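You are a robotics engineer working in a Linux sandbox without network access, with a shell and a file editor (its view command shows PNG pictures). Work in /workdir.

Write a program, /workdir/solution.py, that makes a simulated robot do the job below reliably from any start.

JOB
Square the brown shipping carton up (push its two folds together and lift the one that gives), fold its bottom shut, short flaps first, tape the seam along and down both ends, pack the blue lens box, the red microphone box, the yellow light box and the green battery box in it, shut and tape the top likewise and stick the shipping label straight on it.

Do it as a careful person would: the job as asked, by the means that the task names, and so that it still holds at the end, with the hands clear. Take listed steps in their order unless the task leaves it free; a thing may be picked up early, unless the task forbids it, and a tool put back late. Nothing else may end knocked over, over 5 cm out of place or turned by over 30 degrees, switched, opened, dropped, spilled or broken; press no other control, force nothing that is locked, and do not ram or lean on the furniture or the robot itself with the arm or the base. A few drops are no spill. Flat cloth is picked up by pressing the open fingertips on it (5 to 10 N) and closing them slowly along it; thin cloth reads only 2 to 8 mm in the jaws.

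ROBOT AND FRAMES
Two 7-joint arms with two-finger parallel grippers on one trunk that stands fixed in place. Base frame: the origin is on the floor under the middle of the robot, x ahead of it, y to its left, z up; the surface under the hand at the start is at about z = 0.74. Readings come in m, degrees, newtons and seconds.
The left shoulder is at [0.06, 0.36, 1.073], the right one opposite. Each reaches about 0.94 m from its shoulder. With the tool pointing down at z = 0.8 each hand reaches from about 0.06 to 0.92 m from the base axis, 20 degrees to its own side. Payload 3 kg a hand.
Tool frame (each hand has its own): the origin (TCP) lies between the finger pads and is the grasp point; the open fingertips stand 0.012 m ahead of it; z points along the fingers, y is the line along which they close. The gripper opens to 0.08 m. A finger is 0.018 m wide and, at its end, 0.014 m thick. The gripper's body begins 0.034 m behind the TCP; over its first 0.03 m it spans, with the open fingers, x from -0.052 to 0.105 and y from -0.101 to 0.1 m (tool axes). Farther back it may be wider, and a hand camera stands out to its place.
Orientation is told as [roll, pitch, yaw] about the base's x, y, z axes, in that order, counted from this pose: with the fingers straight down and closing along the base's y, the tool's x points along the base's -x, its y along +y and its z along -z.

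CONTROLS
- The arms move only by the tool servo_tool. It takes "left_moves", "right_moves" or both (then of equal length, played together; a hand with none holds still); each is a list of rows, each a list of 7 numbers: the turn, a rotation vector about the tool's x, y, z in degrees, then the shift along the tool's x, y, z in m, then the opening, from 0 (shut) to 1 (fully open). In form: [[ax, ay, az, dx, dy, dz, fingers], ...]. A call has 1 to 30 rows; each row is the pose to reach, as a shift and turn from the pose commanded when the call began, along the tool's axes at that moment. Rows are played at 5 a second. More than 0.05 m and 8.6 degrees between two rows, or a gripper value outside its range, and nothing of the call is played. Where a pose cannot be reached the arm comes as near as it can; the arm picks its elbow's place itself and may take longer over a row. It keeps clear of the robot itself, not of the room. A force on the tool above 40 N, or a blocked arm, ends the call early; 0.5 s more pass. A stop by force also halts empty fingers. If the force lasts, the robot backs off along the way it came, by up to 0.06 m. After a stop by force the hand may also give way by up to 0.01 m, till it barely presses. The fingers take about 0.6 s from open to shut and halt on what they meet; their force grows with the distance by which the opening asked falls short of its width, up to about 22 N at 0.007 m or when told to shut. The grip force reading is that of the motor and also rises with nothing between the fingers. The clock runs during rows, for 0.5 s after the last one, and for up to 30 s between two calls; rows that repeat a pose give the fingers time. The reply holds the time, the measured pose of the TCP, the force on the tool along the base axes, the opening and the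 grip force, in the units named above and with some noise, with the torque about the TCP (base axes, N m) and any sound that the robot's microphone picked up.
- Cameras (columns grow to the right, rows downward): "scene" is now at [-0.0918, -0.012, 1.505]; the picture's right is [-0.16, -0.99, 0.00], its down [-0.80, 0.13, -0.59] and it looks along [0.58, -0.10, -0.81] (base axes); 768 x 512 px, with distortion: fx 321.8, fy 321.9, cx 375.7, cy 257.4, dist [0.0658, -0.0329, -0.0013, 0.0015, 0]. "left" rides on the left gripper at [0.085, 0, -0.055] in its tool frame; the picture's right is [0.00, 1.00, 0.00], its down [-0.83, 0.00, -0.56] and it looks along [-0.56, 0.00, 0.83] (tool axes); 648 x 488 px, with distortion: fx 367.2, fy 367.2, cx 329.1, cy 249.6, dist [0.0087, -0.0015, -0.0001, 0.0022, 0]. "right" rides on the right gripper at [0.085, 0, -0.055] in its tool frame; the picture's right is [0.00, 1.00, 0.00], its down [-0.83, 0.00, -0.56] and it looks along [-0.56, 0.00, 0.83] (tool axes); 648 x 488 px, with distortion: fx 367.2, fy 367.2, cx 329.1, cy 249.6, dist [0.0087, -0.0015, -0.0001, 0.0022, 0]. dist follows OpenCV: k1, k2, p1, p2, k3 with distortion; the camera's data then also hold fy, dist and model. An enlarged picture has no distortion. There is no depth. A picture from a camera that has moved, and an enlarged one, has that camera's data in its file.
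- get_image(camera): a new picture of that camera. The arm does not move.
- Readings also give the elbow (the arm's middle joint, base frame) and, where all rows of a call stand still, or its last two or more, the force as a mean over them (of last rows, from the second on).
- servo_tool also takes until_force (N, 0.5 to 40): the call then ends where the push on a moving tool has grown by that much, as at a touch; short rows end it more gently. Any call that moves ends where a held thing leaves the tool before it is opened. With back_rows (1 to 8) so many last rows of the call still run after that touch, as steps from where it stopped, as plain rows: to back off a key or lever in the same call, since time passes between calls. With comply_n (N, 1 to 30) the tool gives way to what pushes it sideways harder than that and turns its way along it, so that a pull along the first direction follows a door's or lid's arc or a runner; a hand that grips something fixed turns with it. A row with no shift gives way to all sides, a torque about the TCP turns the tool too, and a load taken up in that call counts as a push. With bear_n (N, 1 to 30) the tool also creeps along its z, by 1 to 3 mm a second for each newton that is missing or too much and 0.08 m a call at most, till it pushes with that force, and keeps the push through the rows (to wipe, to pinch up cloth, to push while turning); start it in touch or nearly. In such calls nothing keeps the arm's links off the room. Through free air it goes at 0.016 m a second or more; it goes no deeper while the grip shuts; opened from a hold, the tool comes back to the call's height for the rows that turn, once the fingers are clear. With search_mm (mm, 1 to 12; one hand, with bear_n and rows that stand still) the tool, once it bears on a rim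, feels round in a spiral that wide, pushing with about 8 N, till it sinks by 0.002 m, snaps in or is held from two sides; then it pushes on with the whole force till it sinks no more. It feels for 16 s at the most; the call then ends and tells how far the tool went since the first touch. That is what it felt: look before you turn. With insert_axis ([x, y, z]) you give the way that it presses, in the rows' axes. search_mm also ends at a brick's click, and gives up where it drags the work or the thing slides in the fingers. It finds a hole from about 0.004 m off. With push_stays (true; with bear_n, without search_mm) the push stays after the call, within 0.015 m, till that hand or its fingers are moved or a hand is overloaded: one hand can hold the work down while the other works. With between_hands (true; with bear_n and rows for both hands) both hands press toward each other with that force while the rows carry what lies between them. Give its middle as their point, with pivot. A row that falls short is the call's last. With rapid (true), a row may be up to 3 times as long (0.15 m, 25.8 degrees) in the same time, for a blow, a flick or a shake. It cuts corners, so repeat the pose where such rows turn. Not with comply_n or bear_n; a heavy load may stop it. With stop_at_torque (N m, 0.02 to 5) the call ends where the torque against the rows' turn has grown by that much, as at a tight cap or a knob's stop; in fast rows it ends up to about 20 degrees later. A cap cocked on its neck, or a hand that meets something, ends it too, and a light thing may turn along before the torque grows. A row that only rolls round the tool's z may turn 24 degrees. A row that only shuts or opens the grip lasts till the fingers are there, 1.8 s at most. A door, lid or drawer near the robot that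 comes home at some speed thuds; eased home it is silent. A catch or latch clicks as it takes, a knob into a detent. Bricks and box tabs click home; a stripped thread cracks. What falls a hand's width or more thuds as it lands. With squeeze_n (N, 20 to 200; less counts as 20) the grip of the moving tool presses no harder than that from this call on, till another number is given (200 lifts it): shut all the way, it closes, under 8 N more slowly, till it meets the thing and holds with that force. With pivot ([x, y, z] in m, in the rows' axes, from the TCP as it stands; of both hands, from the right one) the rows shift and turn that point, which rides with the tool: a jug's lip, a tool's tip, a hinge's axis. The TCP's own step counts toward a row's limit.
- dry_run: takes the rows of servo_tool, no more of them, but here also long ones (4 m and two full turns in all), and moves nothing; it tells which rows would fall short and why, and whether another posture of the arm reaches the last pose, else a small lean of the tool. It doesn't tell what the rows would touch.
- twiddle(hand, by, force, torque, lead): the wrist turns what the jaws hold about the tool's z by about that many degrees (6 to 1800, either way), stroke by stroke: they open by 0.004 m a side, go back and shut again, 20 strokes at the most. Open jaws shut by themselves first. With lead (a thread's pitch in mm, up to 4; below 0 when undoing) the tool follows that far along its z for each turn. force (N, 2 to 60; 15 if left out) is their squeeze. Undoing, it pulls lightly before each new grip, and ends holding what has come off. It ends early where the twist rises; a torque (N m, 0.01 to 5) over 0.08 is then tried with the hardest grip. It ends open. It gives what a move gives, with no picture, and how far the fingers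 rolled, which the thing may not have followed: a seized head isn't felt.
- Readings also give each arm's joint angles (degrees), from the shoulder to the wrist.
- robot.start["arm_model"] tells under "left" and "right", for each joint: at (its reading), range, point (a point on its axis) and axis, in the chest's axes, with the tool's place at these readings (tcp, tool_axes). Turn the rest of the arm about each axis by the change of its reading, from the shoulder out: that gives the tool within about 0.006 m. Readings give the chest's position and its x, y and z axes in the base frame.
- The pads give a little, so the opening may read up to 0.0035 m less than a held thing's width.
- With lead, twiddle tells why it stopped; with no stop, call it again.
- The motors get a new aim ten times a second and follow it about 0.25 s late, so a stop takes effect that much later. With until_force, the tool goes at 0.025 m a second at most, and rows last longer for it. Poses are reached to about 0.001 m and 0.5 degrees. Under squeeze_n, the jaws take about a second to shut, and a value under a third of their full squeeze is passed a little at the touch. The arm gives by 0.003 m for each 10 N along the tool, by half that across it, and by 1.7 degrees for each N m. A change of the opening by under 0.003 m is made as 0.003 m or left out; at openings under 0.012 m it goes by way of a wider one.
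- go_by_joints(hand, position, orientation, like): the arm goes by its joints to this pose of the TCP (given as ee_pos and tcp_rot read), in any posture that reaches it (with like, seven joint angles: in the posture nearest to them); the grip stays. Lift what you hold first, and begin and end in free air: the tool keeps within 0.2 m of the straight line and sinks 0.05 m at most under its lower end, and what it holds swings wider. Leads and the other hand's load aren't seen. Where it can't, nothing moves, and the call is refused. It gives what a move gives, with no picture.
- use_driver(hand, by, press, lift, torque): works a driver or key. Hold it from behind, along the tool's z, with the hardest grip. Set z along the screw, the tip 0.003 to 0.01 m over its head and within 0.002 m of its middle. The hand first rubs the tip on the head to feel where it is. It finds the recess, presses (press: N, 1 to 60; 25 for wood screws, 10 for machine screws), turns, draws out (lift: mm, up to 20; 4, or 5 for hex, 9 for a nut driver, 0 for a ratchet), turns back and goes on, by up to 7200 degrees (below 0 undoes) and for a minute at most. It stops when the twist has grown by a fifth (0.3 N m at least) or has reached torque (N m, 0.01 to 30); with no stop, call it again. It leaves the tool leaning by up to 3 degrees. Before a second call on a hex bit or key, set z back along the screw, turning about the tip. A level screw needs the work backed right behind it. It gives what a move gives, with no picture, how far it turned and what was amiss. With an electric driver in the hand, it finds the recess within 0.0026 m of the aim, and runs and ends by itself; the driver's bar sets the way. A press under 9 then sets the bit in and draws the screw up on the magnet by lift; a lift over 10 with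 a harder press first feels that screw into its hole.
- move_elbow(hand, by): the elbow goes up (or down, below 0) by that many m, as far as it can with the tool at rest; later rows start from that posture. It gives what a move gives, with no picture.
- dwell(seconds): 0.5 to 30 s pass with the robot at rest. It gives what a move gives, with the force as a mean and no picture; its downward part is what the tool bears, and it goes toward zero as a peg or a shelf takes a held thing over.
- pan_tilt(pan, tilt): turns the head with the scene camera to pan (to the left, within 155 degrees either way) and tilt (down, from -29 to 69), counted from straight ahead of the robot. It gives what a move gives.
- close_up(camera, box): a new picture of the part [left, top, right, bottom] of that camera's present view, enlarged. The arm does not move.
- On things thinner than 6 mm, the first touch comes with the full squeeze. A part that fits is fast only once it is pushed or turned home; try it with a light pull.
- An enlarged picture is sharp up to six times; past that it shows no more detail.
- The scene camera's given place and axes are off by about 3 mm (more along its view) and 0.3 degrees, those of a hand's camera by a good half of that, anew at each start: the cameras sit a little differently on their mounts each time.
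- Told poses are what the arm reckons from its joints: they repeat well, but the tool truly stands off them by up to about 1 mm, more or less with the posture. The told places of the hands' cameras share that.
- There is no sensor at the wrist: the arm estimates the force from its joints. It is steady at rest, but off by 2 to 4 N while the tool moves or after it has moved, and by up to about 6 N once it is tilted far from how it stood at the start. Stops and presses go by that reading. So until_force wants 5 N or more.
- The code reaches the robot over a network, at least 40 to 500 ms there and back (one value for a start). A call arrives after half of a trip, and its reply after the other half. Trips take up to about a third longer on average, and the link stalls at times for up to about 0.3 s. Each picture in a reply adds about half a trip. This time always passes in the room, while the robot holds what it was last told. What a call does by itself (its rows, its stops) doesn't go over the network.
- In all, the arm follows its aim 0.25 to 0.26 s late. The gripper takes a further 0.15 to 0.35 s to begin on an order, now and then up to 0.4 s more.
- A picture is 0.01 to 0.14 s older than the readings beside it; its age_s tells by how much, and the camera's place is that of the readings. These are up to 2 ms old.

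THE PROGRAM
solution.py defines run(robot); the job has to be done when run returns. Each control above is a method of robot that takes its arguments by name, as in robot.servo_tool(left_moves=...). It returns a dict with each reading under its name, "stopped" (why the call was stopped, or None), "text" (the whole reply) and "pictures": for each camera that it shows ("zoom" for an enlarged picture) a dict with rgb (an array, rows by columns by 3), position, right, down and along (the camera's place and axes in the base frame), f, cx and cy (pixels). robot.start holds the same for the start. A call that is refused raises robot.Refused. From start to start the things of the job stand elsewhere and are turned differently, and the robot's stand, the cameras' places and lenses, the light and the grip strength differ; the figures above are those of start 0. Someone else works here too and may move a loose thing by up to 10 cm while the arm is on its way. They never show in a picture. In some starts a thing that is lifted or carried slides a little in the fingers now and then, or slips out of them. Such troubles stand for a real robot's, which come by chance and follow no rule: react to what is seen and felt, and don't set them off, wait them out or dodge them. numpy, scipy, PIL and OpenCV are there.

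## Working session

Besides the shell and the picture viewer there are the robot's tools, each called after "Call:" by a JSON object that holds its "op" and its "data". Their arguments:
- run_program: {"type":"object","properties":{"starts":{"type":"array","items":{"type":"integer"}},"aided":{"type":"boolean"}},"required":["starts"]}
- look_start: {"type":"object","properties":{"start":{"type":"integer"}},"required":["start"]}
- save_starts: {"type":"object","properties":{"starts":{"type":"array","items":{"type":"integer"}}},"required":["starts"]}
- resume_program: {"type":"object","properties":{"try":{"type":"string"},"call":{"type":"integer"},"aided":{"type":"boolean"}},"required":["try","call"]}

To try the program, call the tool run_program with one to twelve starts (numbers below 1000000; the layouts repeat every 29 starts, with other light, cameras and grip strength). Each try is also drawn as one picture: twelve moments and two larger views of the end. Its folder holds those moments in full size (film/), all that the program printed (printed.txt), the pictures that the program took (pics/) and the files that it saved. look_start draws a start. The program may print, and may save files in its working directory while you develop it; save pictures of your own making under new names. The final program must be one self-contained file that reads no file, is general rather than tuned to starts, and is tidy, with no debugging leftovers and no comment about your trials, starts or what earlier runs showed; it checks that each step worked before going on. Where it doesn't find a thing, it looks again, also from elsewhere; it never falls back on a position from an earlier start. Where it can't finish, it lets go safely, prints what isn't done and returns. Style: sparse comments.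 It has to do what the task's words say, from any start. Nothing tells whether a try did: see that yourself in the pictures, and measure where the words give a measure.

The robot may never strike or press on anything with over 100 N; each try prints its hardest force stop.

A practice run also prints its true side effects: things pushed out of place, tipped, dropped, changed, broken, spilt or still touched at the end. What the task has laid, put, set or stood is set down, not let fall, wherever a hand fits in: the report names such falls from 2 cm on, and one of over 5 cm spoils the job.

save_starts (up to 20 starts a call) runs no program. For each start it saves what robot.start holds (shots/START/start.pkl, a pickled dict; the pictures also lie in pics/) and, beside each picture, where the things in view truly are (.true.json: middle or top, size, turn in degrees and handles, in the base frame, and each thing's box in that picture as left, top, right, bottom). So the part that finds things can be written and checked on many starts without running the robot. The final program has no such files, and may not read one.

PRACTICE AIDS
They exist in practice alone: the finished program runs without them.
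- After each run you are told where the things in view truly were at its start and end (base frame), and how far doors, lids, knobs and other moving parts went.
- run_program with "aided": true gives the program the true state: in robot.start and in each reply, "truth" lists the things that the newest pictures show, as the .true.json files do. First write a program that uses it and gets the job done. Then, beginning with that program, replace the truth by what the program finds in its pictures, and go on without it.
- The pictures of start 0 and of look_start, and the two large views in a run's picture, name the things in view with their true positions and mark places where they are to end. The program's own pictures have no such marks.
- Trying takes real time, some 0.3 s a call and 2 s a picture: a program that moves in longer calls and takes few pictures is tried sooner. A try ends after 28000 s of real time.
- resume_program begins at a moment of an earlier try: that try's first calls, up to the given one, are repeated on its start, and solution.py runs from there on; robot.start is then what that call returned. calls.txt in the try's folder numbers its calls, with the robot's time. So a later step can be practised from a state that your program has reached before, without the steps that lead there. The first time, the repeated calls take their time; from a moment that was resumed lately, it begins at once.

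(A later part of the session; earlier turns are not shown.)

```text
truly, at the end (base frame, m): brown shipping carton middle [0.548, 0.122, 0.792], turned 0.0 degrees; blue lens box middle [0.478, 0.052, 0.769], turned -2.0 degrees; brown shipping carton inside top [0.548, 0.04, 0.748], turned 0.0 degrees; red microphone box middle [0.555, 0.037, 0.759], turned 91.0 degrees; yellow light box middle [0.553, 0.07, 0.79], turned -89.0 degrees; green battery box middle [0.552, 0.001, 0.789], turned 1.0 degrees; shipping label middle [0.524, 0.001, 0.845], turned -90.0 degrees; brown shipping carton back top flap middle [0.551, -0.001, 0.843], turned to 90.1 degrees (shut 90.0, open 0.0); brown shipping carton front top flap middle [0.548, 0.081, 0.843], turned to 90.2 degrees (shut 90.0, open 0.0); brown shipping carton back wall middle [0.551, -0.042, 0.792], turned to 91.2 degrees (shut 90.0, open 0.0); brown shipping carton right top flap middle [0.621, 0.039, 0.839], turned to 89.9 degrees (shut 90.0, open 0.0); brown shipping carton left top flap middle [0.478, 0.041, 0.839], turned to 89.9 degrees (shut 90.0, open 0.0); red tape gun middle [0.642, -0.272, 0.779], turned 0.0 degrees; shallow goods tray middle [0.63, 0.345, 0.747], turned -90.0 degrees; brown shipping carton right wall middle [0.661, 0.04, 0.792], turned to 88.8 degrees (shut 90.0, open 0.0); brown shipping carton left wall middle [0.438, 0.04, 0.792], turned to 88.8 degrees (shut 90.0, open 0.0)
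truly, parts that move: brown shipping carton back bottom flap turns from 90 (shut) to 0 (open) degrees: 0 at the start, 0 to 90.3 on the way, 90 at the end; brown shipping carton back wall turns from 90 (shut) to 0 (open) degrees: 178 at the start, 45 to 178 on the way, 91.2 at the end; brown shipping carton back top flap turns from 90 (shut) to 0 (open) degrees: 0 at the start, -83.2 to 90.3 on the way, 90.1 at the end; brown shipping carton front bottom flap turns from 90 (shut) to 0 (open) degrees: 0 at the start, 0 to 90.4 on the way, 90 at the end; brown shipping carton left bottom flap turns from 90 (shut) to 0 (open) degrees: 0 at the start, 0 to 172 on the way, 89.7 at the end; brown shipping carton left wall turns from 90 (shut) to 0 (open) degrees: 2 at the start, 2 to 135 on the way, 88.8 at the end; brown shipping carton front top flap turns from 90 (shut) to 0 (open) degrees: 0 at the start, -83.9 to 90.3 on the way, 90.2 at the end; brown shipping carton left top flap turns from 90 (shut) to 0 (open) degrees: 0 at the start, 0 to 110.3 on the way, 89.9 at the end
The carton is packed, taped and labelled.

start 345: the program ran to its end; ended at 730 s after 363 calls; force stops 0; side effects: none; picture: runs/099_start345/film.png
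truly, at the start (base frame, m): brown shipping carton middle [0.454, 0.06, 0.742], turned -102.0 degrees; blue lens box middle [0.534, 0.336, 0.766], turned -87.0 degrees; brown shipping carton inside top [0.41, 0.07, 0.823], turned -102.0 degrees; red microphone box middle [0.507, 0.249, 0.76], turned -3.0 degrees; yellow light box middle [0.401, 0.34, 0.759], turned 2.0 degrees; green battery box middle [0.383, 0.251, 0.758], turned -6.0 degrees; shipping label middle [0.513, -0.447, 0.825], turned -91.0 degrees; brown shipping carton back top flap middle [0.509, -0.115, 0.751], turned to 0.0 degrees (shut 90.0, open 0.0); brown shipping carton back wall middle [0.42, -0.096, 0.751], turned to 178.0 degrees (shut 90.0, open 0.0); brown shipping carton front top flap middle [0.543, 0.041, 0.742], turned to 0.0 degrees (shut 90.0, open 0.0); shallow goods tray middle [0.455, 0.296, 0.747], turned -91.0 degrees; brown shipping carton left top flap middle [0.546, 0.071, 0.748], turned to 0.0 degrees (shut 90.0, open 0.0); brown shipping carton left wall middle [0.46, 0.09, 0.748], turned to 2.0 degrees (shut 90.0, open 0.0); brown shipping carton back bottom flap middle [0.331, -0.077, 0.751], turned to 0.0 degrees (shut 90.0, open 0.0); brown shipping carton front bottom flap middle [0.365, 0.08, 0.742], turned to 0.0 degrees (shut 90.0, open 0.0); brown shipping carton left bottom flap middle [0.375, 0.108, 0.748], turned to 0.0 degrees (shut 90.0, open 0.0)
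truly, at the end (base frame, m): brown shipping carton middle [0.465, 0.154, 0.792], turned 0.0 degrees; blue lens box middle [0.394, 0.085, 0.769], turned 177.0 degrees; brown shipping carton inside top [0.465, 0.072, 0.748], turned 0.0 degrees; red microphone box middle [0.472, 0.07, 0.759], turned -90.0 degrees; yellow light box middle [0.47, 0.1, 0.79], turned -90.0 degrees; green battery box middle [0.468, 0.033, 0.789], turned 0.0 degrees; shipping label middle [0.44, 0.035, 0.845], turned -91.0 degrees; brown shipping carton back top flap middle [0.468, 0.031, 0.843], turned to 90.1 degrees (shut 90.0, open 0.0); brown shipping carton front top flap middle [0.465, 0.113, 0.843], turned to 90.2 degrees (shut 90.0, open 0.0); brown shipping carton back wall middle [0.467, -0.01, 0.792], turned to 91.3 degrees (shut 90.0, open 0.0); brown shipping carton right top flap middle [0.537, 0.071, 0.839], turned to 89.9 degrees (shut 90.0, open 0.0); brown shipping carton left top flap middle [0.395, 0.073, 0.839], turned to 89.9 degrees (shut 90.0, open 0.0); shallow goods tray middle [0.455, 0.296, 0.747], turned -91.0 degrees; brown shipping carton right wall middle [0.578, 0.071, 0.792], turned to 88.7 degrees (shut 90.0, open 0.0); brown shipping carton back bottom flap middle [0.468, 0.031, 0.742], turned to 90.0 degrees (shut 90.0, open 0.0); brown shipping carton front bottom flap middle [0.465, 0.113, 0.742], turned to 90.0 degrees (shut 90.0, open 0.0)
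truly, parts that move: brown shipping carton back top flap turns from 90 (shut) to 0 (open) degrees: 0 at the start, -84.3 to 90.3 on the way, 90.1 at the end; brown shipping carton back wall turns from 90 (shut) to 0 (open) degrees: 178 at the start, 45 to 178 on the way, 91.3 at the end; brown shipping carton front top flap turns from 90 (shut) to 0 (open) degrees: 0 at the start, -83.6 to 90.3 on the way, 90.2 at the end; brown shipping carton left top flap turns from 90 (shut) to 0 (open) degrees: 0 at the start, 0 to 112.8 on the way, 89.9 at the end; brown shipping carton left wall turns from 90 (shut) to 0 (open) degrees: 2 at the start, 2 to 135 on the way, 88.7 at the end; brown shipping carton back bottom flap turns from 90 (shut) to 0 (open) degrees: 0 at the start, -0.2 to 90.4 on the way, 90 at the end; brown shipping carton front bottom flap turns from 90 (shut) to 0 (open) degrees: 0 at the start, -0.6 to 90.4 on the way, 90 at the end; brown shipping carton left bottom flap turns from 90 (shut) to 0 (open) degrees: 0 at the start, 0 to 172 on the way, 89.7 at the end
The carton is packed, taped and labelled.

start 346: the program ran to its end; ended at 777 s after 324 calls; force stops 0; side effects: none; picture: runs/099_start346/film.png
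truly, at the start (base frame, m): brown shipping carton middle [0.492, 0.061, 0.742], turned -94.0 degrees; blue lens box middle [0.583, 0.37, 0.766], turned -88.0 degrees; brown shipping carton inside top [0.448, 0.064, 0.823], turned -94.0 degrees; red microphone box middle [0.554, 0.283, 0.76], turned -4.0 degrees; yellow light box middle [0.451, 0.377, 0.759], turned 1.0 degrees; green battery box middle [0.43, 0.288, 0.758], turned -7.0 degrees; shipping label middle [0.546, -0.413, 0.825], turned -92.0 degrees; shallow goods tray middle [0.504, 0.331, 0.747], turned -92.0 degrees; brown shipping carton back bottom flap middle [0.389, -0.092, 0.751], turned to 0.0 degrees (shut 90.0, open 0.0); brown shipping carton back wall middle [0.48, -0.099, 0.751], turned to 178.0 degrees (shut 90.0, open 0.0); brown shipping carton front bottom flap middle [0.401, 0.068, 0.742], turned to 0.0 degrees (shut 90.0, open 0.0); brown shipping carton left bottom flap middle [0.407, 0.097, 0.748], turned to 0.0 degrees (shut 90.0, open 0.0); brown shipping carton left wall middle [0.494, 0.091, 0.748], turned to 2.0 degrees (shut 90.0, open 0.0); brown shipping carton back top flap middle [0.572, -0.105, 0.751], turned to 0.0 degrees (shut 90.0, open 0.0); brown shipping carton front top flap middle [0.583, 0.054, 0.742], turned to 0.0 degrees (shut 90.0, open 0.0); brown shipping carton left top flap middle [0.582, 0.084, 0.748], turned to 0.0 degrees (shut 90.0, open 0.0)
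truly, at the end (base frame, m): brown shipping carton middle [0.495, 0.142, 0.792], turned -1.0 degrees; blue lens box middle [0.425, 0.073, 0.769], turned 177.0 degrees; brown shipping carton inside top [0.494, 0.06, 0.748], turned -1.0 degrees; red microphone box middle [0.502, 0.059, 0.759], turned -90.0 degrees; yellow light box middle [0.501, 0.09, 0.79], turned -90.0 degrees; green battery box middle [0.497, 0.023, 0.789], turned 0.0 degrees; shipping label middle [0.47, 0.02, 0.845], turned -91.0 degrees; brown shipping carton front top flap middle [0.495, 0.101, 0.843], turned to 90.2 degrees (shut 90.0, open 0.0); brown shipping carton back top flap middle [0.497, 0.019, 0.843], turned to 90.1 degrees (shut 90.0, open 0.0); brown shipping carton back wall middle [0.496, -0.022, 0.792], turned to 91.1 degrees (shut 90.0, open 0.0); brown shipping carton right top flap middle [0.567, 0.059, 0.839], turned to 89.9 degrees (shut 90.0, open 0.0); brown shipping carton left top flap middle [0.424, 0.062, 0.839], turned to 89.9 degrees (shut 90.0, open 0.0); red tape gun middle [0.494, -0.289, 0.779], turned -2.0 degrees; shallow goods tray middle [0.504, 0.331, 0.747], turned -92.0 degrees; brown shipping carton right wall middle [0.607, 0.059, 0.792], turned to 88.9 degrees (shut 90.0, open 0.0); brown shipping carton left wall middle [0.384, 0.061, 0.792], turned to 88.9 degrees (shut 90.0, open 0.0)
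truly, parts that move: brown shipping carton back bottom flap turns from 90 (shut) to 0 (open) degrees: 0 at the start, 0 to 90.4 on the way, 90 at the end; brown shipping carton back wall turns from 90 (shut) to 0 (open) degrees: 178 at the start, 45 to 178 on the way, 91.1 at the end; brown shipping carton front bottom flap turns from 90 (shut) to 0 (open) degrees: 0 at the start, 0 to 90.3 on the way, 90 at the end; brown shipping carton left bottom flap turns from 90 (shut) to 0 (open) degrees: 0 at the start, 0 to 172 on the way, 89.7 at the end; brown shipping carton left wall turns from 90 (shut) to 0 (open) degrees: 2 at the start, 2 to 135 on the way, 88.9 at the end; brown shipping carton back top flap turns from 90 (shut) to 0 (open) degrees: 0 at the start, -82.9 to 90.3 on the way, 90.1 at the end; brown shipping carton front top flap turns from 90 (shut) to 0 (open) degrees: 0 at the start, -83.5 to 90.3 on the way, 90.2 at the end; brown shipping carton left top flap turns from 90 (shut) to 0 (open) degrees: 0 at the start, 0 to 110.8 on the way, 89.9 at the end
The carton is packed, taped and labelled.

start 347: the program ran to its end; ended at 743 s after 336 calls; force stops 0; side effects: none; picture: runs/099_start347/film.png
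truly, at the start (base frame, m): brown shipping carton middle [0.459, 0.097, 0.742], turned -95.0 degrees; blue lens box middle [0.517, 0.386, 0.766], turned -87.0 degrees; brown shipping carton inside top [0.415, 0.101, 0.823], turned -95.0 degrees; red microphone box middle [0.49, 0.298, 0.76], turned -3.0 degrees; yellow light box middle [0.384, 0.39, 0.759], turned 2.0 degrees; green battery box middle [0.366, 0.3, 0.758], turned -6.0 degrees; shipping label middle [0.501, -0.398, 0.825], turned -91.0 degrees; shallow goods tray middle [0.439, 0.345, 0.747], turned -91.0 degrees; brown shipping carton back wall middle [0.445, -0.062, 0.751], turned to 178.0 degrees (shut 90.0, open 0.0); brown shipping carton back top flap middle [0.535, -0.071, 0.751], turned to 0.0 degrees (shut 90.0, open 0.0); brown shipping carton back bottom flap middle [0.354, -0.054, 0.751], turned to 0.0 degrees (shut 90.0, open 0.0); brown shipping carton front top flap middle [0.55, 0.089, 0.742], turned to 0.0 degrees (shut 90.0, open 0.0); brown shipping carton left wall middle [0.462, 0.127, 0.748], turned to 2.0 degrees (shut 90.0, open 0.0); brown shipping carton left top flap middle [0.549, 0.119, 0.748], turned to 0.0 degrees (shut 90.0, open 0.0); brown shipping carton front bottom flap middle [0.368, 0.105, 0.742], turned to 0.0 degrees (shut 90.0, open 0.0); brown shipping carton left bottom flap middle [0.375, 0.135, 0.748], turned to 0.0 degrees (shut 90.0, open 0.0)
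truly, at the end (base frame, m): brown shipping carton middle [0.485, 0.146, 0.792], turned 0.0 degrees; blue lens box middle [0.417, 0.078, 0.769], turned 177.0 degrees; brown shipping carton inside top [0.485, 0.064, 0.748], turned 0.0 degrees; red microphone box middle [0.494, 0.063, 0.759], turned -90.0 degrees; yellow light box middle [0.492, 0.095, 0.79], turned -90.0 degrees; green battery box middle [0.49, 0.024, 0.789], turned 0.0 degrees; shipping label middle [0.462, 0.024, 0.845], turned -90.0 degrees; brown shipping carton back top flap middle [0.489, 0.023, 0.843], turned to 90.1 degrees (shut 90.0, open 0.0); brown shipping carton front top flap middle [0.485, 0.105, 0.843], turned to 90.2 degrees (shut 90.0, open 0.0); brown shipping carton back wall middle [0.489, -0.018, 0.792], turned to 91.2 degrees (shut 90.0, open 0.0); brown shipping carton right top flap middle [0.558, 0.063, 0.839], turned to 89.9 degrees (shut 90.0, open 0.0); brown shipping carton left top flap middle [0.416, 0.065, 0.839], turned to 89.9 degrees (shut 90.0, open 0.0); red tape gun middle [0.446, -0.273, 0.779], turned -1.0 degrees; shallow goods tray middle [0.439, 0.345, 0.747], turned -91.0 degrees; brown shipping carton right wall middle [0.599, 0.064, 0.792], turned to 88.8 degrees (shut 90.0, open 0.0); brown shipping carton back bottom flap middle [0.489, 0.023, 0.742], turned to 90.0 degrees (shut 90.0, open 0.0)
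truly, parts that move: brown shipping carton back wall turns from 90 (shut) to 0 (open) degrees: 178 at the start, 45 to 178 on the way, 91.2 at the end; brown shipping carton back top flap turns from 90 (shut) to 0 (open) degrees: 0 at the start, -83.9 to 90.3 on the way, 90.1 at the end; brown shipping carton back bottom flap turns from 90 (shut) to 0 (open) degrees: 0 at the start, 0 to 90.4 on the way, 90 at the end; brown shipping carton front top flap turns from 90 (shut) to 0 (open) degrees: 0 at the start, -83.5 to 90.3 on the way, 90.2 at the end; brown shipping carton left wall turns from 90 (shut) to 0 (open) degrees: 2 at the start, 2 to 135 on the way, 88.8 at the end; brown shipping carton left top flap turns from 90 (shut) to 0 (open) degrees: 0 at the start, 0 to 111.3 on the way, 89.9 at the end; brown shipping carton front bottom flap turns from 90 (shut) to 0 (open) degrees: 0 at the start, 0 to 90.4 on the way, 90 at the end; brown shipping carton left bottom flap turns from 90 (shut) to 0 (open) degrees: 0 at the start, 0 to 172 on the way, 89.7 at the end
The carton is packed, taped and labelled.
```

```bash
cd /workdir; ls; ls runs | tail -15; ls runs/099_start337 runs/099_start337/pics | head -150; cat runs/099_start337/printed.txt
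```

```text
__pycache__
b.sh
back.json
c1.py
c2.py
cal.py
dev
ds.py
ends.py
f1.py
final.sh
final_075.py
final_080.py
final_085.py
final_099.py
fitns.py
g1.py
g2.py
g3.py
g4.py
g5.py
ik1.py
ik2.py
ik3.py
ik_sw.py
ik_tape.py
ik_tape2.py
ik_tape3.py
lab_ik.py
lay.py
leaf.py
leaflets.json
lg.sh
m1.py
mk.sh
ov.py
pe.py
pics
runs
sheet.py
shots
solution.py
sq.py
src
src_056
src_061
src_074
src_087
st.py
st2.py
start0
sv.py
sv2.py
swiv.py
t1.py
tl.sh
tools.py
tops.py
v
va.sh
virt.py
w2.py
w3.py
worst.py
098_start326
098_start333
098_start335
099_start337
099_start338
099_start339
099_start340
099_start341
099_start342
099_start343
099_start344
099_start345
099_start346
099_start347
099_start362
runs/099_start337:
calls.txt
film
film.png
pics
printed.txt
solution.py

runs/099_start337/pics:
000_left.json
000_left.png
000_right.json
000_right.png
000_scene.json
000_scene.png
005_scene.json
005_scene.png
006_zoom.json
006_zoom.png
007_left.json
007_left.png
008_right.json
008_right.png
011_right.json
011_right.png
014_left.json
014_left.png
015_right.json
015_right.png
025_left.json
025_left.png
026_right.json
026_right.png
040_left.json
040_left.png
050_left.json
050_left.png
051_right.json
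051_right.png
060_left.json
060_left.png
061_right.json
061_right.png
068_left.json
068_left.png
069_right.json
069_right.png
083_left.json
083_left.png
084_right.json
084_right.png
088_right.json
088_right.png
090_right.json
090_right.png
092_right.json
092_right.png
096_right.json
096_right.png
098_right.json
098_right.png
107_right.json
107_right.png
141_left.json
141_left.png
142_right.json
142_right.png
145_left.json
145_left.png
148_right.json
148_right.png
166_left.json
166_left.png
167_right.json
167_right.png
173_left.json
173_left.png
174_right.json
174_right.png
180_left.json
180_left.png
182_left.json
182_left.png
194_left.json
194_left.png
200_left.json
200_left.png
202_left.json
202_left.png
214_left.json
214_left.png
220_left.json
220_left.png
222_left.json
222_left.png
233_left.json
233_left.png
238_left.json
238_left.png
240_left.json
240_left.png
252_left.json
252_left.png
254_left.json
254_left.png
255_right.json
255_right.png
279_left.json
279_left.png
280_right.json
280_right.png
290_left.json
290_left.png
291_right.json
291_right.png
295_right.json
295_right.png
297_right.json
297_right.png
299_right.json
299_right.png
302_right.json
302_right.png
305_right.json
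305_right.png
311_right.json
311_right.png
341_left.json
341_left.png
342_right.json
342_right.png
344_left.json
344_left.png
347_right.json
347_right.png
352_right.json
352_right.png
368_left.json
368_left.png
369_right.json
369_right.png
375_right.json
375_right.png
379_scene.json
379_scene.png
380_zoom.json
380_zoom.png
382_right.json
382_right.png
386_scene.json
Stopped: the label was not found. Not done: laying the label on, pressing the label down.
```

```bash
cd /workdir; wc -l src/*.py solution.py; cat src/b_view.py
```

```text
   333 src/a_rig.py
   294 src/b_view.py
   651 src/d_job.py
   122 src/x_dbg.py
  1279 solution.py
  2679 total
# Hue, its tolerance (degrees) and strength, in the plane of log(red/green) and log(green/blue).
COLOURS = {"card": (56, 18, 0.35), "red": (3, 22, 0.7), "yellow": (80, 11, 0.85), "green": (146, 35, 0.7), "blue": (238, 30, 0.62)}
# Where the dark pad of an open finger meets its light shell, in the axes of the hand's camera.
PAD_RIM = np.array([[0.0495, 0.0268, 0.0967], [0.0496, 0.0351, 0.0846], [0.0490, 0.0497, 0.0951]])


class View:
    """A picture with its camera."""

    def __init__(self, picture):
        self.rgb = np.ascontiguousarray(picture["rgb"][..., :3])
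        self.size = vec(*self.rgb.shape[1::-1])
        self.at = np.array(picture["position"], float)
        u, _, vt = np.linalg.svd(np.column_stack([picture["right"], picture["down"], picture["along"]]))
        self.R = u @ vt
        self.f = vec(picture["f"], picture.get("fy") or picture["f"])
        self.centre = vec(picture["cx"], picture["cy"])
        self.dist = np.zeros(5) if picture.get("dist") is None else np.array(picture["dist"], float)
        logs = np.log(cv2.GaussianBlur(self.rgb.astype(np.float32), (0, 0), 0.7) + 6)
        ratios = logs[..., :2] - logs[..., 1:]
        grey = (np.abs(ratios).max(-1) < 0.2) & (logs[..., 1] >= np.median(logs[..., 1]))
        if not grey.any():
            grey = ~grey
        ratios = self.ratios = ratios - np.median(ratios[grey], 0)
        self.hue = np.degrees(np.arctan2(ratios[..., 1], ratios[..., 0]))
        self.chroma = np.linalg.norm(ratios, axis=-1)
        self.bright = np.exp(logs[..., 1] - np.median(logs[..., 1][grey]))

    def pixels(self, points):
        c = (np.asarray(points, float) - self.at) @ self.R
        depth = np.maximum(c[..., 2], 1e-6)
        x, y = np.clip(c[..., 0] / depth, -1.6, 1.6), np.clip(c[..., 1] / depth, -1.6, 1.6)
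        k1, k2, p1, p2, k3 = self.dist
        r2 = x * x + y * y
        k = 1 + r2 * (k1 + r2 * (k2 + r2 * k3))
        u = x * k + 2 * p1 * x * y + p2 * (r2 + 2 * x * x)
        v = y * k + p1 * (r2 + 2 * y * y) + 2 * p2 * x * y
        return np.stack([u, v], -1) * self.f + self.centre

    def scale(self, point):
        """Pixels per metre at a point."""
        return self.f[1] / max(0.05, (point - self.at) @ self.R[:, 2])

    def frame(self, point, radius):
        """The part of the picture round a point, for a close-up."""
        half = self.size * min(0.5, radius * self.scale(point) / self.size[1])
        middle = np.clip(self.pixels(point), half, self.size - half)
        return [*(middle - half), *(middle + half)]

    def tint(self, colour):
        """How far each pixel has a colour, from 0 to 1."""
        if colour == "white":
            return np.clip((self.bright - 0.55) / 0.25, 0, 1) * np.clip((0.24 - self.chroma) / 0.12, 0, 1)
        hue, tolerance, strength = COLOURS[colour]
        return np.clip(2 * self.chroma / strength - 0.5, 0, 1) * (np.abs(wrapped(self.hue - hue)) < tolerance)

    def patch(self, image, points):
        pixels = self.pixels(points)
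        return sample(image, pixels) * ((pixels > 0) & (pixels < self.size - 1)).all(-1)

    def silhouette(self, parts):
        body = np.zeros(self.hue.shape, np.float32)
        for part in parts:
            cv2.fillConvexPoly(body, cv2.convexHull(np.round(self.pixels(part) * 16).astype(np.int32)), 1, shift=4)
        return body

    def outline(self, parts, step):
        """Points on the outline of a union of convex parts, as weights on their corners, and its outward normals."""
        corners = self.pixels(np.vstack(parts))
        weights, normals, first, each = [], [], 0, np.eye(len(corners))
        for part in parts:
            hull = first + cv2.convexHull(corners[first:first + len(part)].astype(np.float32), returnPoints=False)[:, 0]
            first += len(part)
            for i, j in zip(hull, np.roll(hull, -1)):
                edge = corners[j] - corners[i]
                count = round(np.linalg.norm(edge) / step)
                for t in (np.arange(count) + 0.5) / max(1, count):
                    weights.append(each[i] * (1 - t) + each[j] * t)
                    normals.append(unit(vec(edge[1], -edge[0])))
        weights, normals = np.reshape(weights, (-1, len(corners))), np.reshape(normals, (-1, 2))
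        points = self.pixels(weights @ np.vstack(parts))
        keep = ((points > 4) & (points < self.size - 5)).all(1)
        keep &= sample(self.silhouette(parts), points + 2.5 * normals) < 0.3
        return weights[keep], normals[keep]


def sample(image, pixels):
    return map_coordinates(image, [pixels[..., 1], pixels[..., 0]], order=1, mode="nearest")


def mount_error(view):
    """How far a hand's camera stands off its told place, along its own axes, judged by where it sees the open fingers."""
    rim = np.vstack([np.linspace(a, b, 12)[1:-1] for a, b in zip(PAD_RIM, PAD_RIM[1:])])
    rim = np.vstack([rim, rim * (-1, 1, 1)])
    outward, shade, error = np.sign(rim) * (1, 0, 0), np.log(view.bright), np.zeros(3)
    for step in (0.0015, 0.0005, 0.0002):
        options = error + step * np.array(list(product(range(-4, 5), range(-4, 5), range(-8, 9))))
        shell, pad = (sample(shade, view.pixels(view.at + (rim + side * max(step, 0.0003) * outward - options[:, None]) @ view.R.T)) for side in (1, -1))
        error = options[np.argmax(np.minimum(shell - pad, 1.2).sum(1))]
    return error


def grid(spot, ahead, left, up=(0.0,)):
    """All points at these distances from a spot."""
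    a, b, c = (v[..., None] for v in np.meshgrid(ahead, left, up, indexing="ij"))
    return spot.at + a * spot.ahead + b * spot.left + c * UP


def block(spot, ahead, left, up):
    return grid(spot, ahead, left, up).reshape(-1, 3)


def disc(centre, radius, up):
    return np.array([centre + radius * heading(a) + z * UP for a in range(0, 360, 15) for z in up])


def both_ways(length):
    return -length / 2, length / 2


def flat_shape(flat):
    """The carton lying on a long wall, its left fold on the bench."""
    half, rise = (LENGTH + WIDTH * cos(flat.shear)) / 2, WIDTH * sin(flat.shear)
    return [np.vstack([block(flat, both_ways(width), (left,), (up, up + 2 * CARD)) for left, up in ((end, 0), (half - LENGTH, 0), (-end, rise), (LENGTH - half, rise))])
            for width, end in ((WALL, half), (WALL + 2 * FLAP, half - CARD))]


def gun_shape(spot):
    return [block(spot, (-0.123, 0.012), both_ways(GUN_HANDLE), (-0.013, 0.013)),
            disc(spot.at + 0.0663 * spot.ahead + 0.027 * spot.left, 0.036, (0.024, 0.026))]


def label_shape(spot):
    return [block(spot, *map(both_ways, LABEL_SIZE), (0.0,))]


def item_shape(spot):
    return [block(spot, *map(both_ways, spot.size[:2]), (0, spot.size[2]))]


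def carton_shape(box):
    ahead, across = box.ahead, heading(box.yaw + 90 + box.shear)
    parts = [np.array([level(box.at + x * ahead + y * across, z) for x in both_ways(LENGTH + CARD)
                       for y in both_ways(WIDTH + CARD) for z in (TABLE, box.at[2] - CARD / 2)])]
    sides = (across, ahead, WIDTH, LENGTH - 2 * CARD, 0), (ahead, across, LENGTH, WIDTH - 2.5 * CARD, CARD)
    for (out, along, span, width, drop), angles in zip(sides, (box.flaps[:2], box.flaps[2:])):
        for sign, angle in zip((1, -1), angles):
            crease = box.at + sign * out * (span + CARD) / 2 - drop * UP
            rise, face = UP * cos(angle) - sign * out * sin(angle), sign * out * cos(angle) + UP * sin(angle)
            parts.append(np.array([crease + r * rise + w * along + t * face for r in (0, FLAP) for w in both_ways(width) for t in both_ways(CARD)]))
    return parts


def with_flaps(views, box):
    """The carton with each flap at the angle that best fills the card's colour in the pictures."""
    gains = [2 * view.tint("card") - 1 for view in views]
    for i in range(4):
        options = [replace(box, flaps=(*box.flaps[:i], angle, *box.flaps[i + 1:])) for angle in (box.flaps[i], *range(-60, 91, 6))]
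        cover = [sum((gain * view.silhouette(carton_shape(option))).sum() for view, gain in zip(views, gains))
                 - 200 * (option.flaps[i] != box.flaps[i]) for option in options]
        box = options[np.argmax(cover)]
    return box


@dataclass
class Model:
    """A thing's colour and convex parts; print narrower than gaps is taken for its colour."""
    name: str
    colour: str
    shape: object
    area: float
    gaps: float = 0.0
    period: float = 180.0

    def tint(self, view, point):
        size = 2 * round(self.gaps * view.scale(point) / 2) + 1
        return cv2.morphologyEx(view.tint(self.colour).astype(np.float32), cv2.MORPH_CLOSE, np.ones((size, size), np.uint8))

    def edges(self, view, tint, spot, reach):
        """For points on the model's outline, where the colour ends, within reach pixels."""
        parts = self.shape(spot)
        weights, normals = view.outline(parts, max(3.0, 0.025 * math.sqrt(self.area) * view.scale(spot.at)))
        points = view.pixels(weights @ np.vstack(parts))
        offsets, half = np.linspace(-1.5 * reach, 1.5 * reach, 61), 10
        total = np.cumsum(sample(tint, points[:, None] + offsets[:, None] * normals[:, None]), 1)
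        drop = (2 * total[:, half:-half] - total[:, :-2 * half] - total[:, 2 * half:]) / half
        offsets = offsets[half:-half] + reach / 40
        best = np.argmax(drop - 0.1 * np.abs(offsets) / reach, 1)
        found = (drop[np.arange(len(best)), best] > 0.45) & (np.abs(offsets[best]) < 0.95 * reach)
        return weights[found], normals[found], (points + offsets[best, None] * normals)[found], len(found)

    def fit(self, views, guess):
        """The pose that lays the model's outline on the colour's edges, and the share of the outline that lies there."""
        tints, spot = [self.tint(view, guess.at) for view in views], guess
        size = math.sqrt(self.area) * views[0].scale(guess.at)
        close = 1.5 + 0.01 * size
        for reach in np.geomspace(max(8.0, size / 4), 1.5 * close, 6):
            edges = [self.edges(view, tint, spot, reach) for view, tint in zip(views, tints)]
            if sum(len(e[0]) for e in edges) < 12:
                return guess, 0.0

            def misses(change):
                corners = np.vstack(self.shape(guess.changed(change)))
                gaps = [((view.pixels(w @ corners) - p) * n).sum(1) for view, (w, n, p, _) in zip(views, edges)]
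                return np.concatenate(gaps + [0.01 * reach * change])

            change = least_squares(misses, spot.since(guess), loss="cauchy", f_scale=reach / 4, max_nfev=8).x
            spot = guess.changed(change)
        return spot, (np.abs(misses(change)[:-len(change)]) < close).sum() / sum(e[3] for e in edges)

    def blobs(self, view, guess, radius):
        """Patches of the colour round a guess that have about the thing's size, the nearest first."""
        cell, span = 0.003, np.arange(-radius, radius, 0.003)
        points = grid(guess, span, span)[:, :, 0]
        mask = view.patch(self.tint(view, guess.at), points) > 0.5
        _, _, stats, middles = cv2.connectedComponentsWithStats(mask.astype(np.uint8))
        spots = [replace(guess, at=points[round(row), round(column)]) for size, (column, row) in zip(stats[1:, 4], middles[1:])
                 if 0.4 < size * cell ** 2 / self.area < 4]
        return sorted(spots, key=guess.apart)

    def find(self, views, guess, radius=0.2):
        """The thing at or round a guess, or None."""
        best = self.fit(views, guess)
        if best[1] < 0.8:
            for start, angle in product(self.blobs(views[0], guess, radius + math.sqrt(self.area))[:4], (0, 30, -30, 60, -60, 90)):
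                best = max(best, self.fit(views, replace(start, yaw=start.yaw + angle)), key=lambda fit: fit[1] - fit[0].apart(guess) / 4)
                if best[1] >= 0.8:
                    break
        self.score = best[1]
        return replace(best[0], yaw=wrapped(best[0].yaw, self.period)) if best[1] >= 0.55 else None


class CartonModel(Model):
    def fit(self, views, guess):
        return super().fit(views, with_flaps(views, super().fit(views, guess)[0]))


class GunModel(Model):
    def blobs(self, view, guess, radius):
        """Each patch may be the handle or the hub."""
        offsets = [level(part.mean(0) - guess.at, 0) for part in self.shape(guess)]
        return [replace(spot, at=spot.at - offset) for spot in super().blobs(view, guess, radius) for offset in offsets]


class ItemModel(Model):
    def fit(self, views, guess):
        """As it lay before, or else rolled onto its side."""
        length, width, height = guess.size
        same = super().fit(views, guess)
        rolled = super().fit(views, replace(guess, size=(length, height, width))) if same[1] < 0.85 else same
        return rolled if rolled[1] > max(0.75, same[1] + 0.15) else same

    def find(self, views, guess, radius=0.2):
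        spot = super().find(views, guess, radius)
        return replace(spot, yaw=wrapped(spot.yaw, 90)) if spot and spot.size[0] == spot.size[1] else spot


def item_model(item):
    return ItemModel(item.name, item.colour, item_shape, item.size[0] * item.size[1], 0.016)


FLAT = Model("flat carton", "card", flat_shape, 0.1)
CARTON = CartonModel("carton", "card", carton_shape, 0.06)
GUN = GunModel("tape gun", "red", gun_shape, 0.005, period=360)
LABEL = Model("label", "white", label_shape, 0.0087, 0.012)


def backstop(view, bench):
    """How far ahead the bench is free: the foot of the leaflet lies just under its lowest drawing."""
    ahead = np.arange(0.13, 0.36, 0.003)
    brown = (view.patch(view.tint("card") * (view.chroma > 0.29), grid(bench, ahead, np.arange(-0.2, 0.2, 0.003))[:, :, 0]) > 0.5).sum(1) > 2
    brown[:np.argmin(brown)] = False
    return ahead[np.argmax(brown)] - 0.025 if brown.any() else 0.3


def tape_cover(view, box, end):
    """How much of half the seam, and of the wall under its end, differs in colour from the card beside it."""
    def cover(ahead, up):
        seam, beside = (np.median([view.patch(view.ratios[..., i], grid(box, end * ahead, left, up)) for i in (0, 1)], 2)
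                        for left in ((-0.014, -0.007, 0.007, 0.014), (-0.05, -0.04, 0.04, 0.05)))
        return (np.linalg.norm(seam - beside, axis=0) > 0.04).mean()

    return cover(np.arange(0, LENGTH / 2 - 0.005, 0.004), (0.002,)), cover(vec((LENGTH + CARD) / 2), -np.arange(0.012, 0.05, 0.004))


def is_packed(views, box, item):
    points = grid(box, np.arange(-0.1, 0.1, 0.003), np.arange(-0.07, 0.07, 0.003), (TABLE + item.place[2] + item.size[2] - box.at[2],))
    return max(view.patch(view.tint(item.colour), points).sum() for view in views) * 0.003 ** 2 > 0.2 * item.size[0] * item.size[1]


def handle_widths(view):
    """How wide the held tape gun's handle looks, near the camera and near the fingers."""
    middle = round(view.centre[0])
    return np.median((view.tint("red")[:320, middle - 130:middle + 130] > 0.5).sum(1).reshape(2, -1), 1)
```

```bash
cd /workdir; cat src/a_rig.py
```

```text
"""Set up, tape, pack, tape and label a shipping carton with two arms."""
import math
from contextlib import contextmanager, suppress
from dataclasses import dataclass, replace
from functools import partial
from itertools import product

import cv2
import numpy as np
from scipy.ndimage import map_coordinates
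from scipy.optimize import least_squares
from scipy.spatial.transform import Rotation

UP = np.array([0.0, 0.0, 1.0])
DOWN_POSE = np.diag([-1.0, 1.0, -1.0])
TIP = 0.012
TOUCH = 10
HEAD = np.array([-0.09, 0.0, 1.5])

TABLE = 0.74
LENGTH, WIDTH, WALL, FLAP, CARD = 0.22, 0.16, 0.101, 0.08, 0.004
HIGH_RIM = TABLE + FLAP + WALL + 0.001  # upside down, standing on its top flaps
LOW_RIM = TABLE + WALL + CARD / 2
GUN_HEIGHT, GUN_HANDLE = 0.779, 0.022
GUN_ROLLER = (0.171, -0.0318)  # ahead of and beside the grasp point
LABEL_SIZE, LABEL_HEIGHT, LABEL_END = (0.114, 0.076), 0.825, 0.038
TRAY_FLOOR = 0.744


class Failed(Exception):
    pass


def check(condition, otherwise):
    if not condition:
        raise Failed(otherwise)


def vec(*a):
    return np.array(a, float)


def unit(v):
    return np.asarray(v, float) / np.linalg.norm(v)


def sin(deg):
    return math.sin(math.radians(deg))


def cos(deg):
    return math.cos(math.radians(deg))


def heading(deg):
    return vec(cos(deg), sin(deg), 0.0)


def wrapped(deg, period=360.0):
    return (deg + period / 2) % period - period / 2


def level(p, z):
    return vec(p[0], p[1], z)


def turn(axis, deg):
    return Rotation.from_rotvec(unit(axis) * math.radians(deg)).as_matrix()


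def rotvec(R):
    return np.degrees(Rotation.from_matrix(R).as_rotvec())


def axes(z, y):
    return np.column_stack([np.cross(y, z), y, z])


def leaning(out, tilt, camera=None):
    """A downward hand whose wrist leans toward out; its camera is on that side unless told."""
    camera = out if camera is None else camera
    return turn(np.cross(UP, out), tilt) @ axes(-UP, np.cross(camera, UP))


def raised(poses, dz):
    return {a: (p[0] + dz * UP,) + tuple(p[1:]) for a, p in poses.items()}


@dataclass
class Spot:
    """Where a thing is and which way it is turned."""
    at: np.ndarray
    yaw: float

    @property
    def ahead(self):
        return heading(self.yaw)

    @property
    def left(self):
        return heading(self.yaw + 90)

    def apart(self, other):
        return float(np.linalg.norm((self.at - other.at)[:2]))

    def toward(self, other, part):
        return replace(self, at=self.at + (other.at - self.at) * part, yaw=self.yaw + (other.yaw - self.yaw) * part)

    def since(self, other):
        """The change from another spot, in millimetres and degrees."""
        return vec(*1000 * (self.at - other.at)[:2], self.yaw - other.yaw)

    def changed(self, by):
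        return replace(self, at=self.at + level(by, 0) / 1000, yaw=self.yaw + by[2])


@dataclass
class Sheared(Spot):
    """The carton; shear is how far it has sprung open as it lies, or is out of square as it stands."""
    shear: float = 0.0

    def since(self, other):
        return vec(*super().since(other), self.shear - other.shear)

    def changed(self, by):
        return replace(super().changed(by), shear=self.shear + by[3])


@dataclass
class Box(Sheared):
    """The standing carton: the middle of its upper rim, its seam heading away from the robot.

    flaps: how far the left, right, far and near flap are folded inward.
    """
    flaps: tuple = (0.0, 0.0, 0.0, 0.0)


@dataclass
class Lying(Spot):
    """A small box: the middle of its underside, and its length, width and height as it lies."""
    size: tuple = ()


@dataclass
class Item:
    """One of the goods, where its underside is let go in the carton, and how the hand leans and tips there."""
    name: str
    colour: str
    size: tuple
    by_ends: bool
    place: tuple
    lean: float
    tip: float = 0.0

    def grip(self, spot):
        return spot.size[0 if self.by_ends else 1]


# The hand fits only along the carton's middle, so the first box is tipped toward one end
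# and the last two are laid on the second.
ITEMS = (Item("blue lens box", "blue", (0.058, 0.058, 0.044), False, (-0.040, 0.012, 0.017), 25, 35),
         Item("red microphone box", "red", (0.100, 0.044, 0.032), False, (0.004, -0.004, 0.010), 22),
         Item("yellow light box", "yellow", (0.085, 0.052, 0.030), False, (0.002, 0.028, 0.042), 25),
         Item("green battery box", "green", (0.066, 0.044, 0.028), True, (0.000, -0.041, 0.042), -5))


class Arm:
    """An arm's readings (at, rot, force, width) and its commanded pose (p, R, g)."""

    def __init__(self, name, side, start):
        self.name, self.side = name, side
        self.model = {key: np.array(value, float) for key, value in start["arm_model"][name].items()}
        self.chest, self.chest_axes = np.array(start["chest position"]), np.array(start["chest axes"]).T

    def read(self, reply):
        self.at = np.array(reply[self.name + "_ee_pos"], float)
        self.rot = Rotation.from_euler("xyz", reply[self.name + "_tcp_rot"], degrees=True).as_matrix() @ DOWN_POSE
        self.force = np.array(reply[self.name + "_wrist_force"], float)
        self.width = float(reply[self.name + "_gripper_width"])
        self.joints = np.array(reply[self.name + "_joint angles"], float)

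    def sync(self):
        self.p, self.R = self.at.copy(), self.rot.copy()

    def forward(self, joints):
        """The tool's place and axes at these joint angles, and its Jacobian."""
        R, t, points, spins = self.chest_axes, self.chest, [], []
        for point, axis, change in zip(self.model["point"], self.model["axis"], joints - self.model["at"]):
            points.append(R @ point + t)
            spins.append(R @ unit(axis))
            R = R @ turn(axis, change)
            t = points[-1] - R @ point
        at = R @ self.model["tcp"] + t
        return at, R @ self.model["tool_axes"].T, np.hstack([np.cross(spins, at - np.array(points)), spins]).T

    def posture(self, twist):
        """Joint angles for the commanded pose with the upper arm twisted so far and the wrist bent, or None."""
        now, free = self.joints, [0, 1, 3, 4, 5, 6]
        for roll in (now[4], 90, -90):
            q = vec(wrapped(now[0] + now[2] - twist), now[1] * cos(now[2] - twist), twist, now[3], roll, max(30, now[5]), now[6] + now[4] - roll)
            for _ in range(50):
                q = np.clip(q, *(self.model["range"] + (2, -2)).T)
                at, rot, J = self.forward(q)
                error, J = np.concatenate([self.p - at, np.radians(rotvec(self.R @ rot.T))]), J[:, free]
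                if np.linalg.norm(error) < 5e-4 and q[5] > 0:
                    return q
                step = J.T @ np.linalg.solve(J @ J.T + 1e-5 * np.eye(6), error)
                q[free] += np.degrees(step) * 0.3 / max(0.3, np.abs(step).max())
        return None


class Rig:
    """Both arms, moved through waypoints in the base frame."""

    def __init__(self, robot):
        self.robot = robot
        self.left, self.right = self.arms = Arm("left", 1, robot.start), Arm("right", -1, robot.start)
        self.heard = []
        self.mounts = {}
        self.take(robot.start)
        for arm in self.arms:
            arm.sync()
            arm.g = min(1.0, arm.width / 0.08)

    def take(self, reply):
        if "left_ee_pos" in reply:
            for arm in self.arms:
                arm.read(reply)
        return reply

    def move(self, paths, speed=0.2, spin=40.0, hold=0, slack=0.006, may_stop=False, **options):
        """Play waypoints (place, axes, opening; None keeps) for one or both arms."""
        now = {arm: (arm.p, arm.R, arm.g) for arm in paths}
        rows = []
        for i in range(max(map(len, paths.values()))):
            goal, steps = {}, 1
            for arm, path in paths.items():
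                point = (tuple(path[i] if i < len(path) else ()) + (None,) * 3)[:3]
                p, R, _ = goal[arm] = tuple(old if new is None else new for new, old in zip(point, now[arm]))
                seconds = max(np.linalg.norm(p - now[arm][0]) / speed, np.linalg.norm(rotvec(R @ now[arm][1].T)) / spin)
                steps = max(steps, math.ceil(5 * seconds - 1e-6))
            rows += [{arm: self.between(now[arm], goal[arm], k / steps) for arm in paths} for k in range(1, steps + 1)]
            now = goal
        rows += [now] * hold
        size = math.ceil(len(rows) / math.ceil(len(rows) / 30))
        for first in range(0, len(rows), size):
            why = self.play(rows[first:first + size], slack, options)
            if why and not may_stop:
                raise Failed(why)
            if why:
                return why
        return None

    @staticmethod
    def between(a, b, part):
        spin = Rotation.from_matrix(b[1] @ a[1].T).as_rotvec()
        return a[0] + (b[0] - a[0]) * part, Rotation.from_rotvec(spin * part).as_matrix() @ a[1], b[2]

    def play(self, rows, slack, options):
        moves = {}
        for arm in rows[0]:
            moves[arm.name + "_moves"] = [[round(float(v), 5) for v in (*rotvec(arm.R.T @ R), *(arm.R.T @ (p - arm.p)), g)]
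                                          for p, R, g in (row[arm] for row in rows)]
        try:
            reply = self.take(self.robot.servo_tool(**moves, **options))
        except self.robot.Refused as why:
            raise Failed(why) from why
        self.heard += [line for line in reply["text"].split("\n") if line.startswith("heard")]
        why = reply["stopped"]
        for arm, pose in rows[-1].items():
            arm.p, arm.R, arm.g = pose
            if reply["stopped"] or arm.name + " hand out of reach" in reply["text"]:
                arm.sync()
                if np.linalg.norm(arm.p - pose[0]) > slack:
                    why = why or "the %s hand could not reach its goal" % arm.name
        return why

    def both(self, *poses, **options):
        return self.move({arm: [pose[arm] for pose in poses] for arm in poses[0]}, **options)

    def go(self, arm, *path, **options):
        return self.move({arm: list(path)}, **options)

    def grip(self, arm, opening):
        self.go(arm, (None, None, min(1.0, opening / 0.08)), hold=4)

    def ready(self, *poses, twist=0.0, **options):
        """Go through free air, then bring each elbow up (twist 0) or outward for the work that follows."""
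        self.both(*poses, hold=1, slack=0.05, **options)
        for arm, pose in poses[-1].items():
            short = np.linalg.norm(pose[0] - arm.at) > 0.003
            if short or abs(arm.joints[2] - twist) > 15 or arm.joints[5] < 0:
                arm.p, arm.R = pose[:2]
                like = arm.posture(twist)
                angles = Rotation.from_matrix(arm.R @ DOWN_POSE).as_euler("xyz", degrees=True)
                with suppress(self.robot.Refused):
                    if like is not None:
                        self.take(self.robot.go_by_joints(hand=arm.name, position=arm.p.tolist(), orientation=angles.tolist(), like=like.tolist()))
                if np.linalg.norm(arm.p - arm.at) > 0.003:
                    arm.sync()

    def bear(self, poses, force):
        """Come down on something, and on until the hands press with about that force."""
        free = {arm: arm.force[2] for arm in poses}
        self.both(raised(poses, 0.01), speed=0.06)
        self.both(poses, speed=0.015, hold=1)
        for last in (False, False, False, False, True):
            missing = {arm: force - arm.force[2] + free[arm] for arm in poses}
            if last or max(map(abs, missing.values())) < 3:
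                break
            self.both({arm: (arm.p - np.clip(0.0004 * lack, -0.004, 0.003) * UP,) for arm, lack in missing.items()}, speed=0.015, hold=1)
        check(max(missing.values()) < 0.6 * force, "there is nothing under the hand")

    def hears(self, sound):
        return any(sound in line for line in self.heard)

    def picture(self, camera):
        view = View(self.take(self.robot.get_image(camera=camera))["pictures"][camera])
        view.at += view.R @ self.mounts.get(camera, np.zeros(3))
        return view

    def calibrate(self):
        self.mounts = {}
        self.mounts = {arm.name: mount_error(self.picture(arm.name)) for arm in self.arms}

    def head_view(self, point, radius):
        """Turn the head to a point and take a close-up of what lies round it."""
        x, y, z = point - HEAD
        self.take(self.robot.pan_tilt(pan=math.degrees(math.atan2(y, x)), tilt=min(69.0, math.degrees(math.atan2(-z, math.hypot(x, y))))))
        frame = [int(round(v)) for v in self.picture("scene").frame(point, radius)]
        return View(self.take(self.robot.close_up(camera="scene", box=frame))["pictures"]["zoom"])
```

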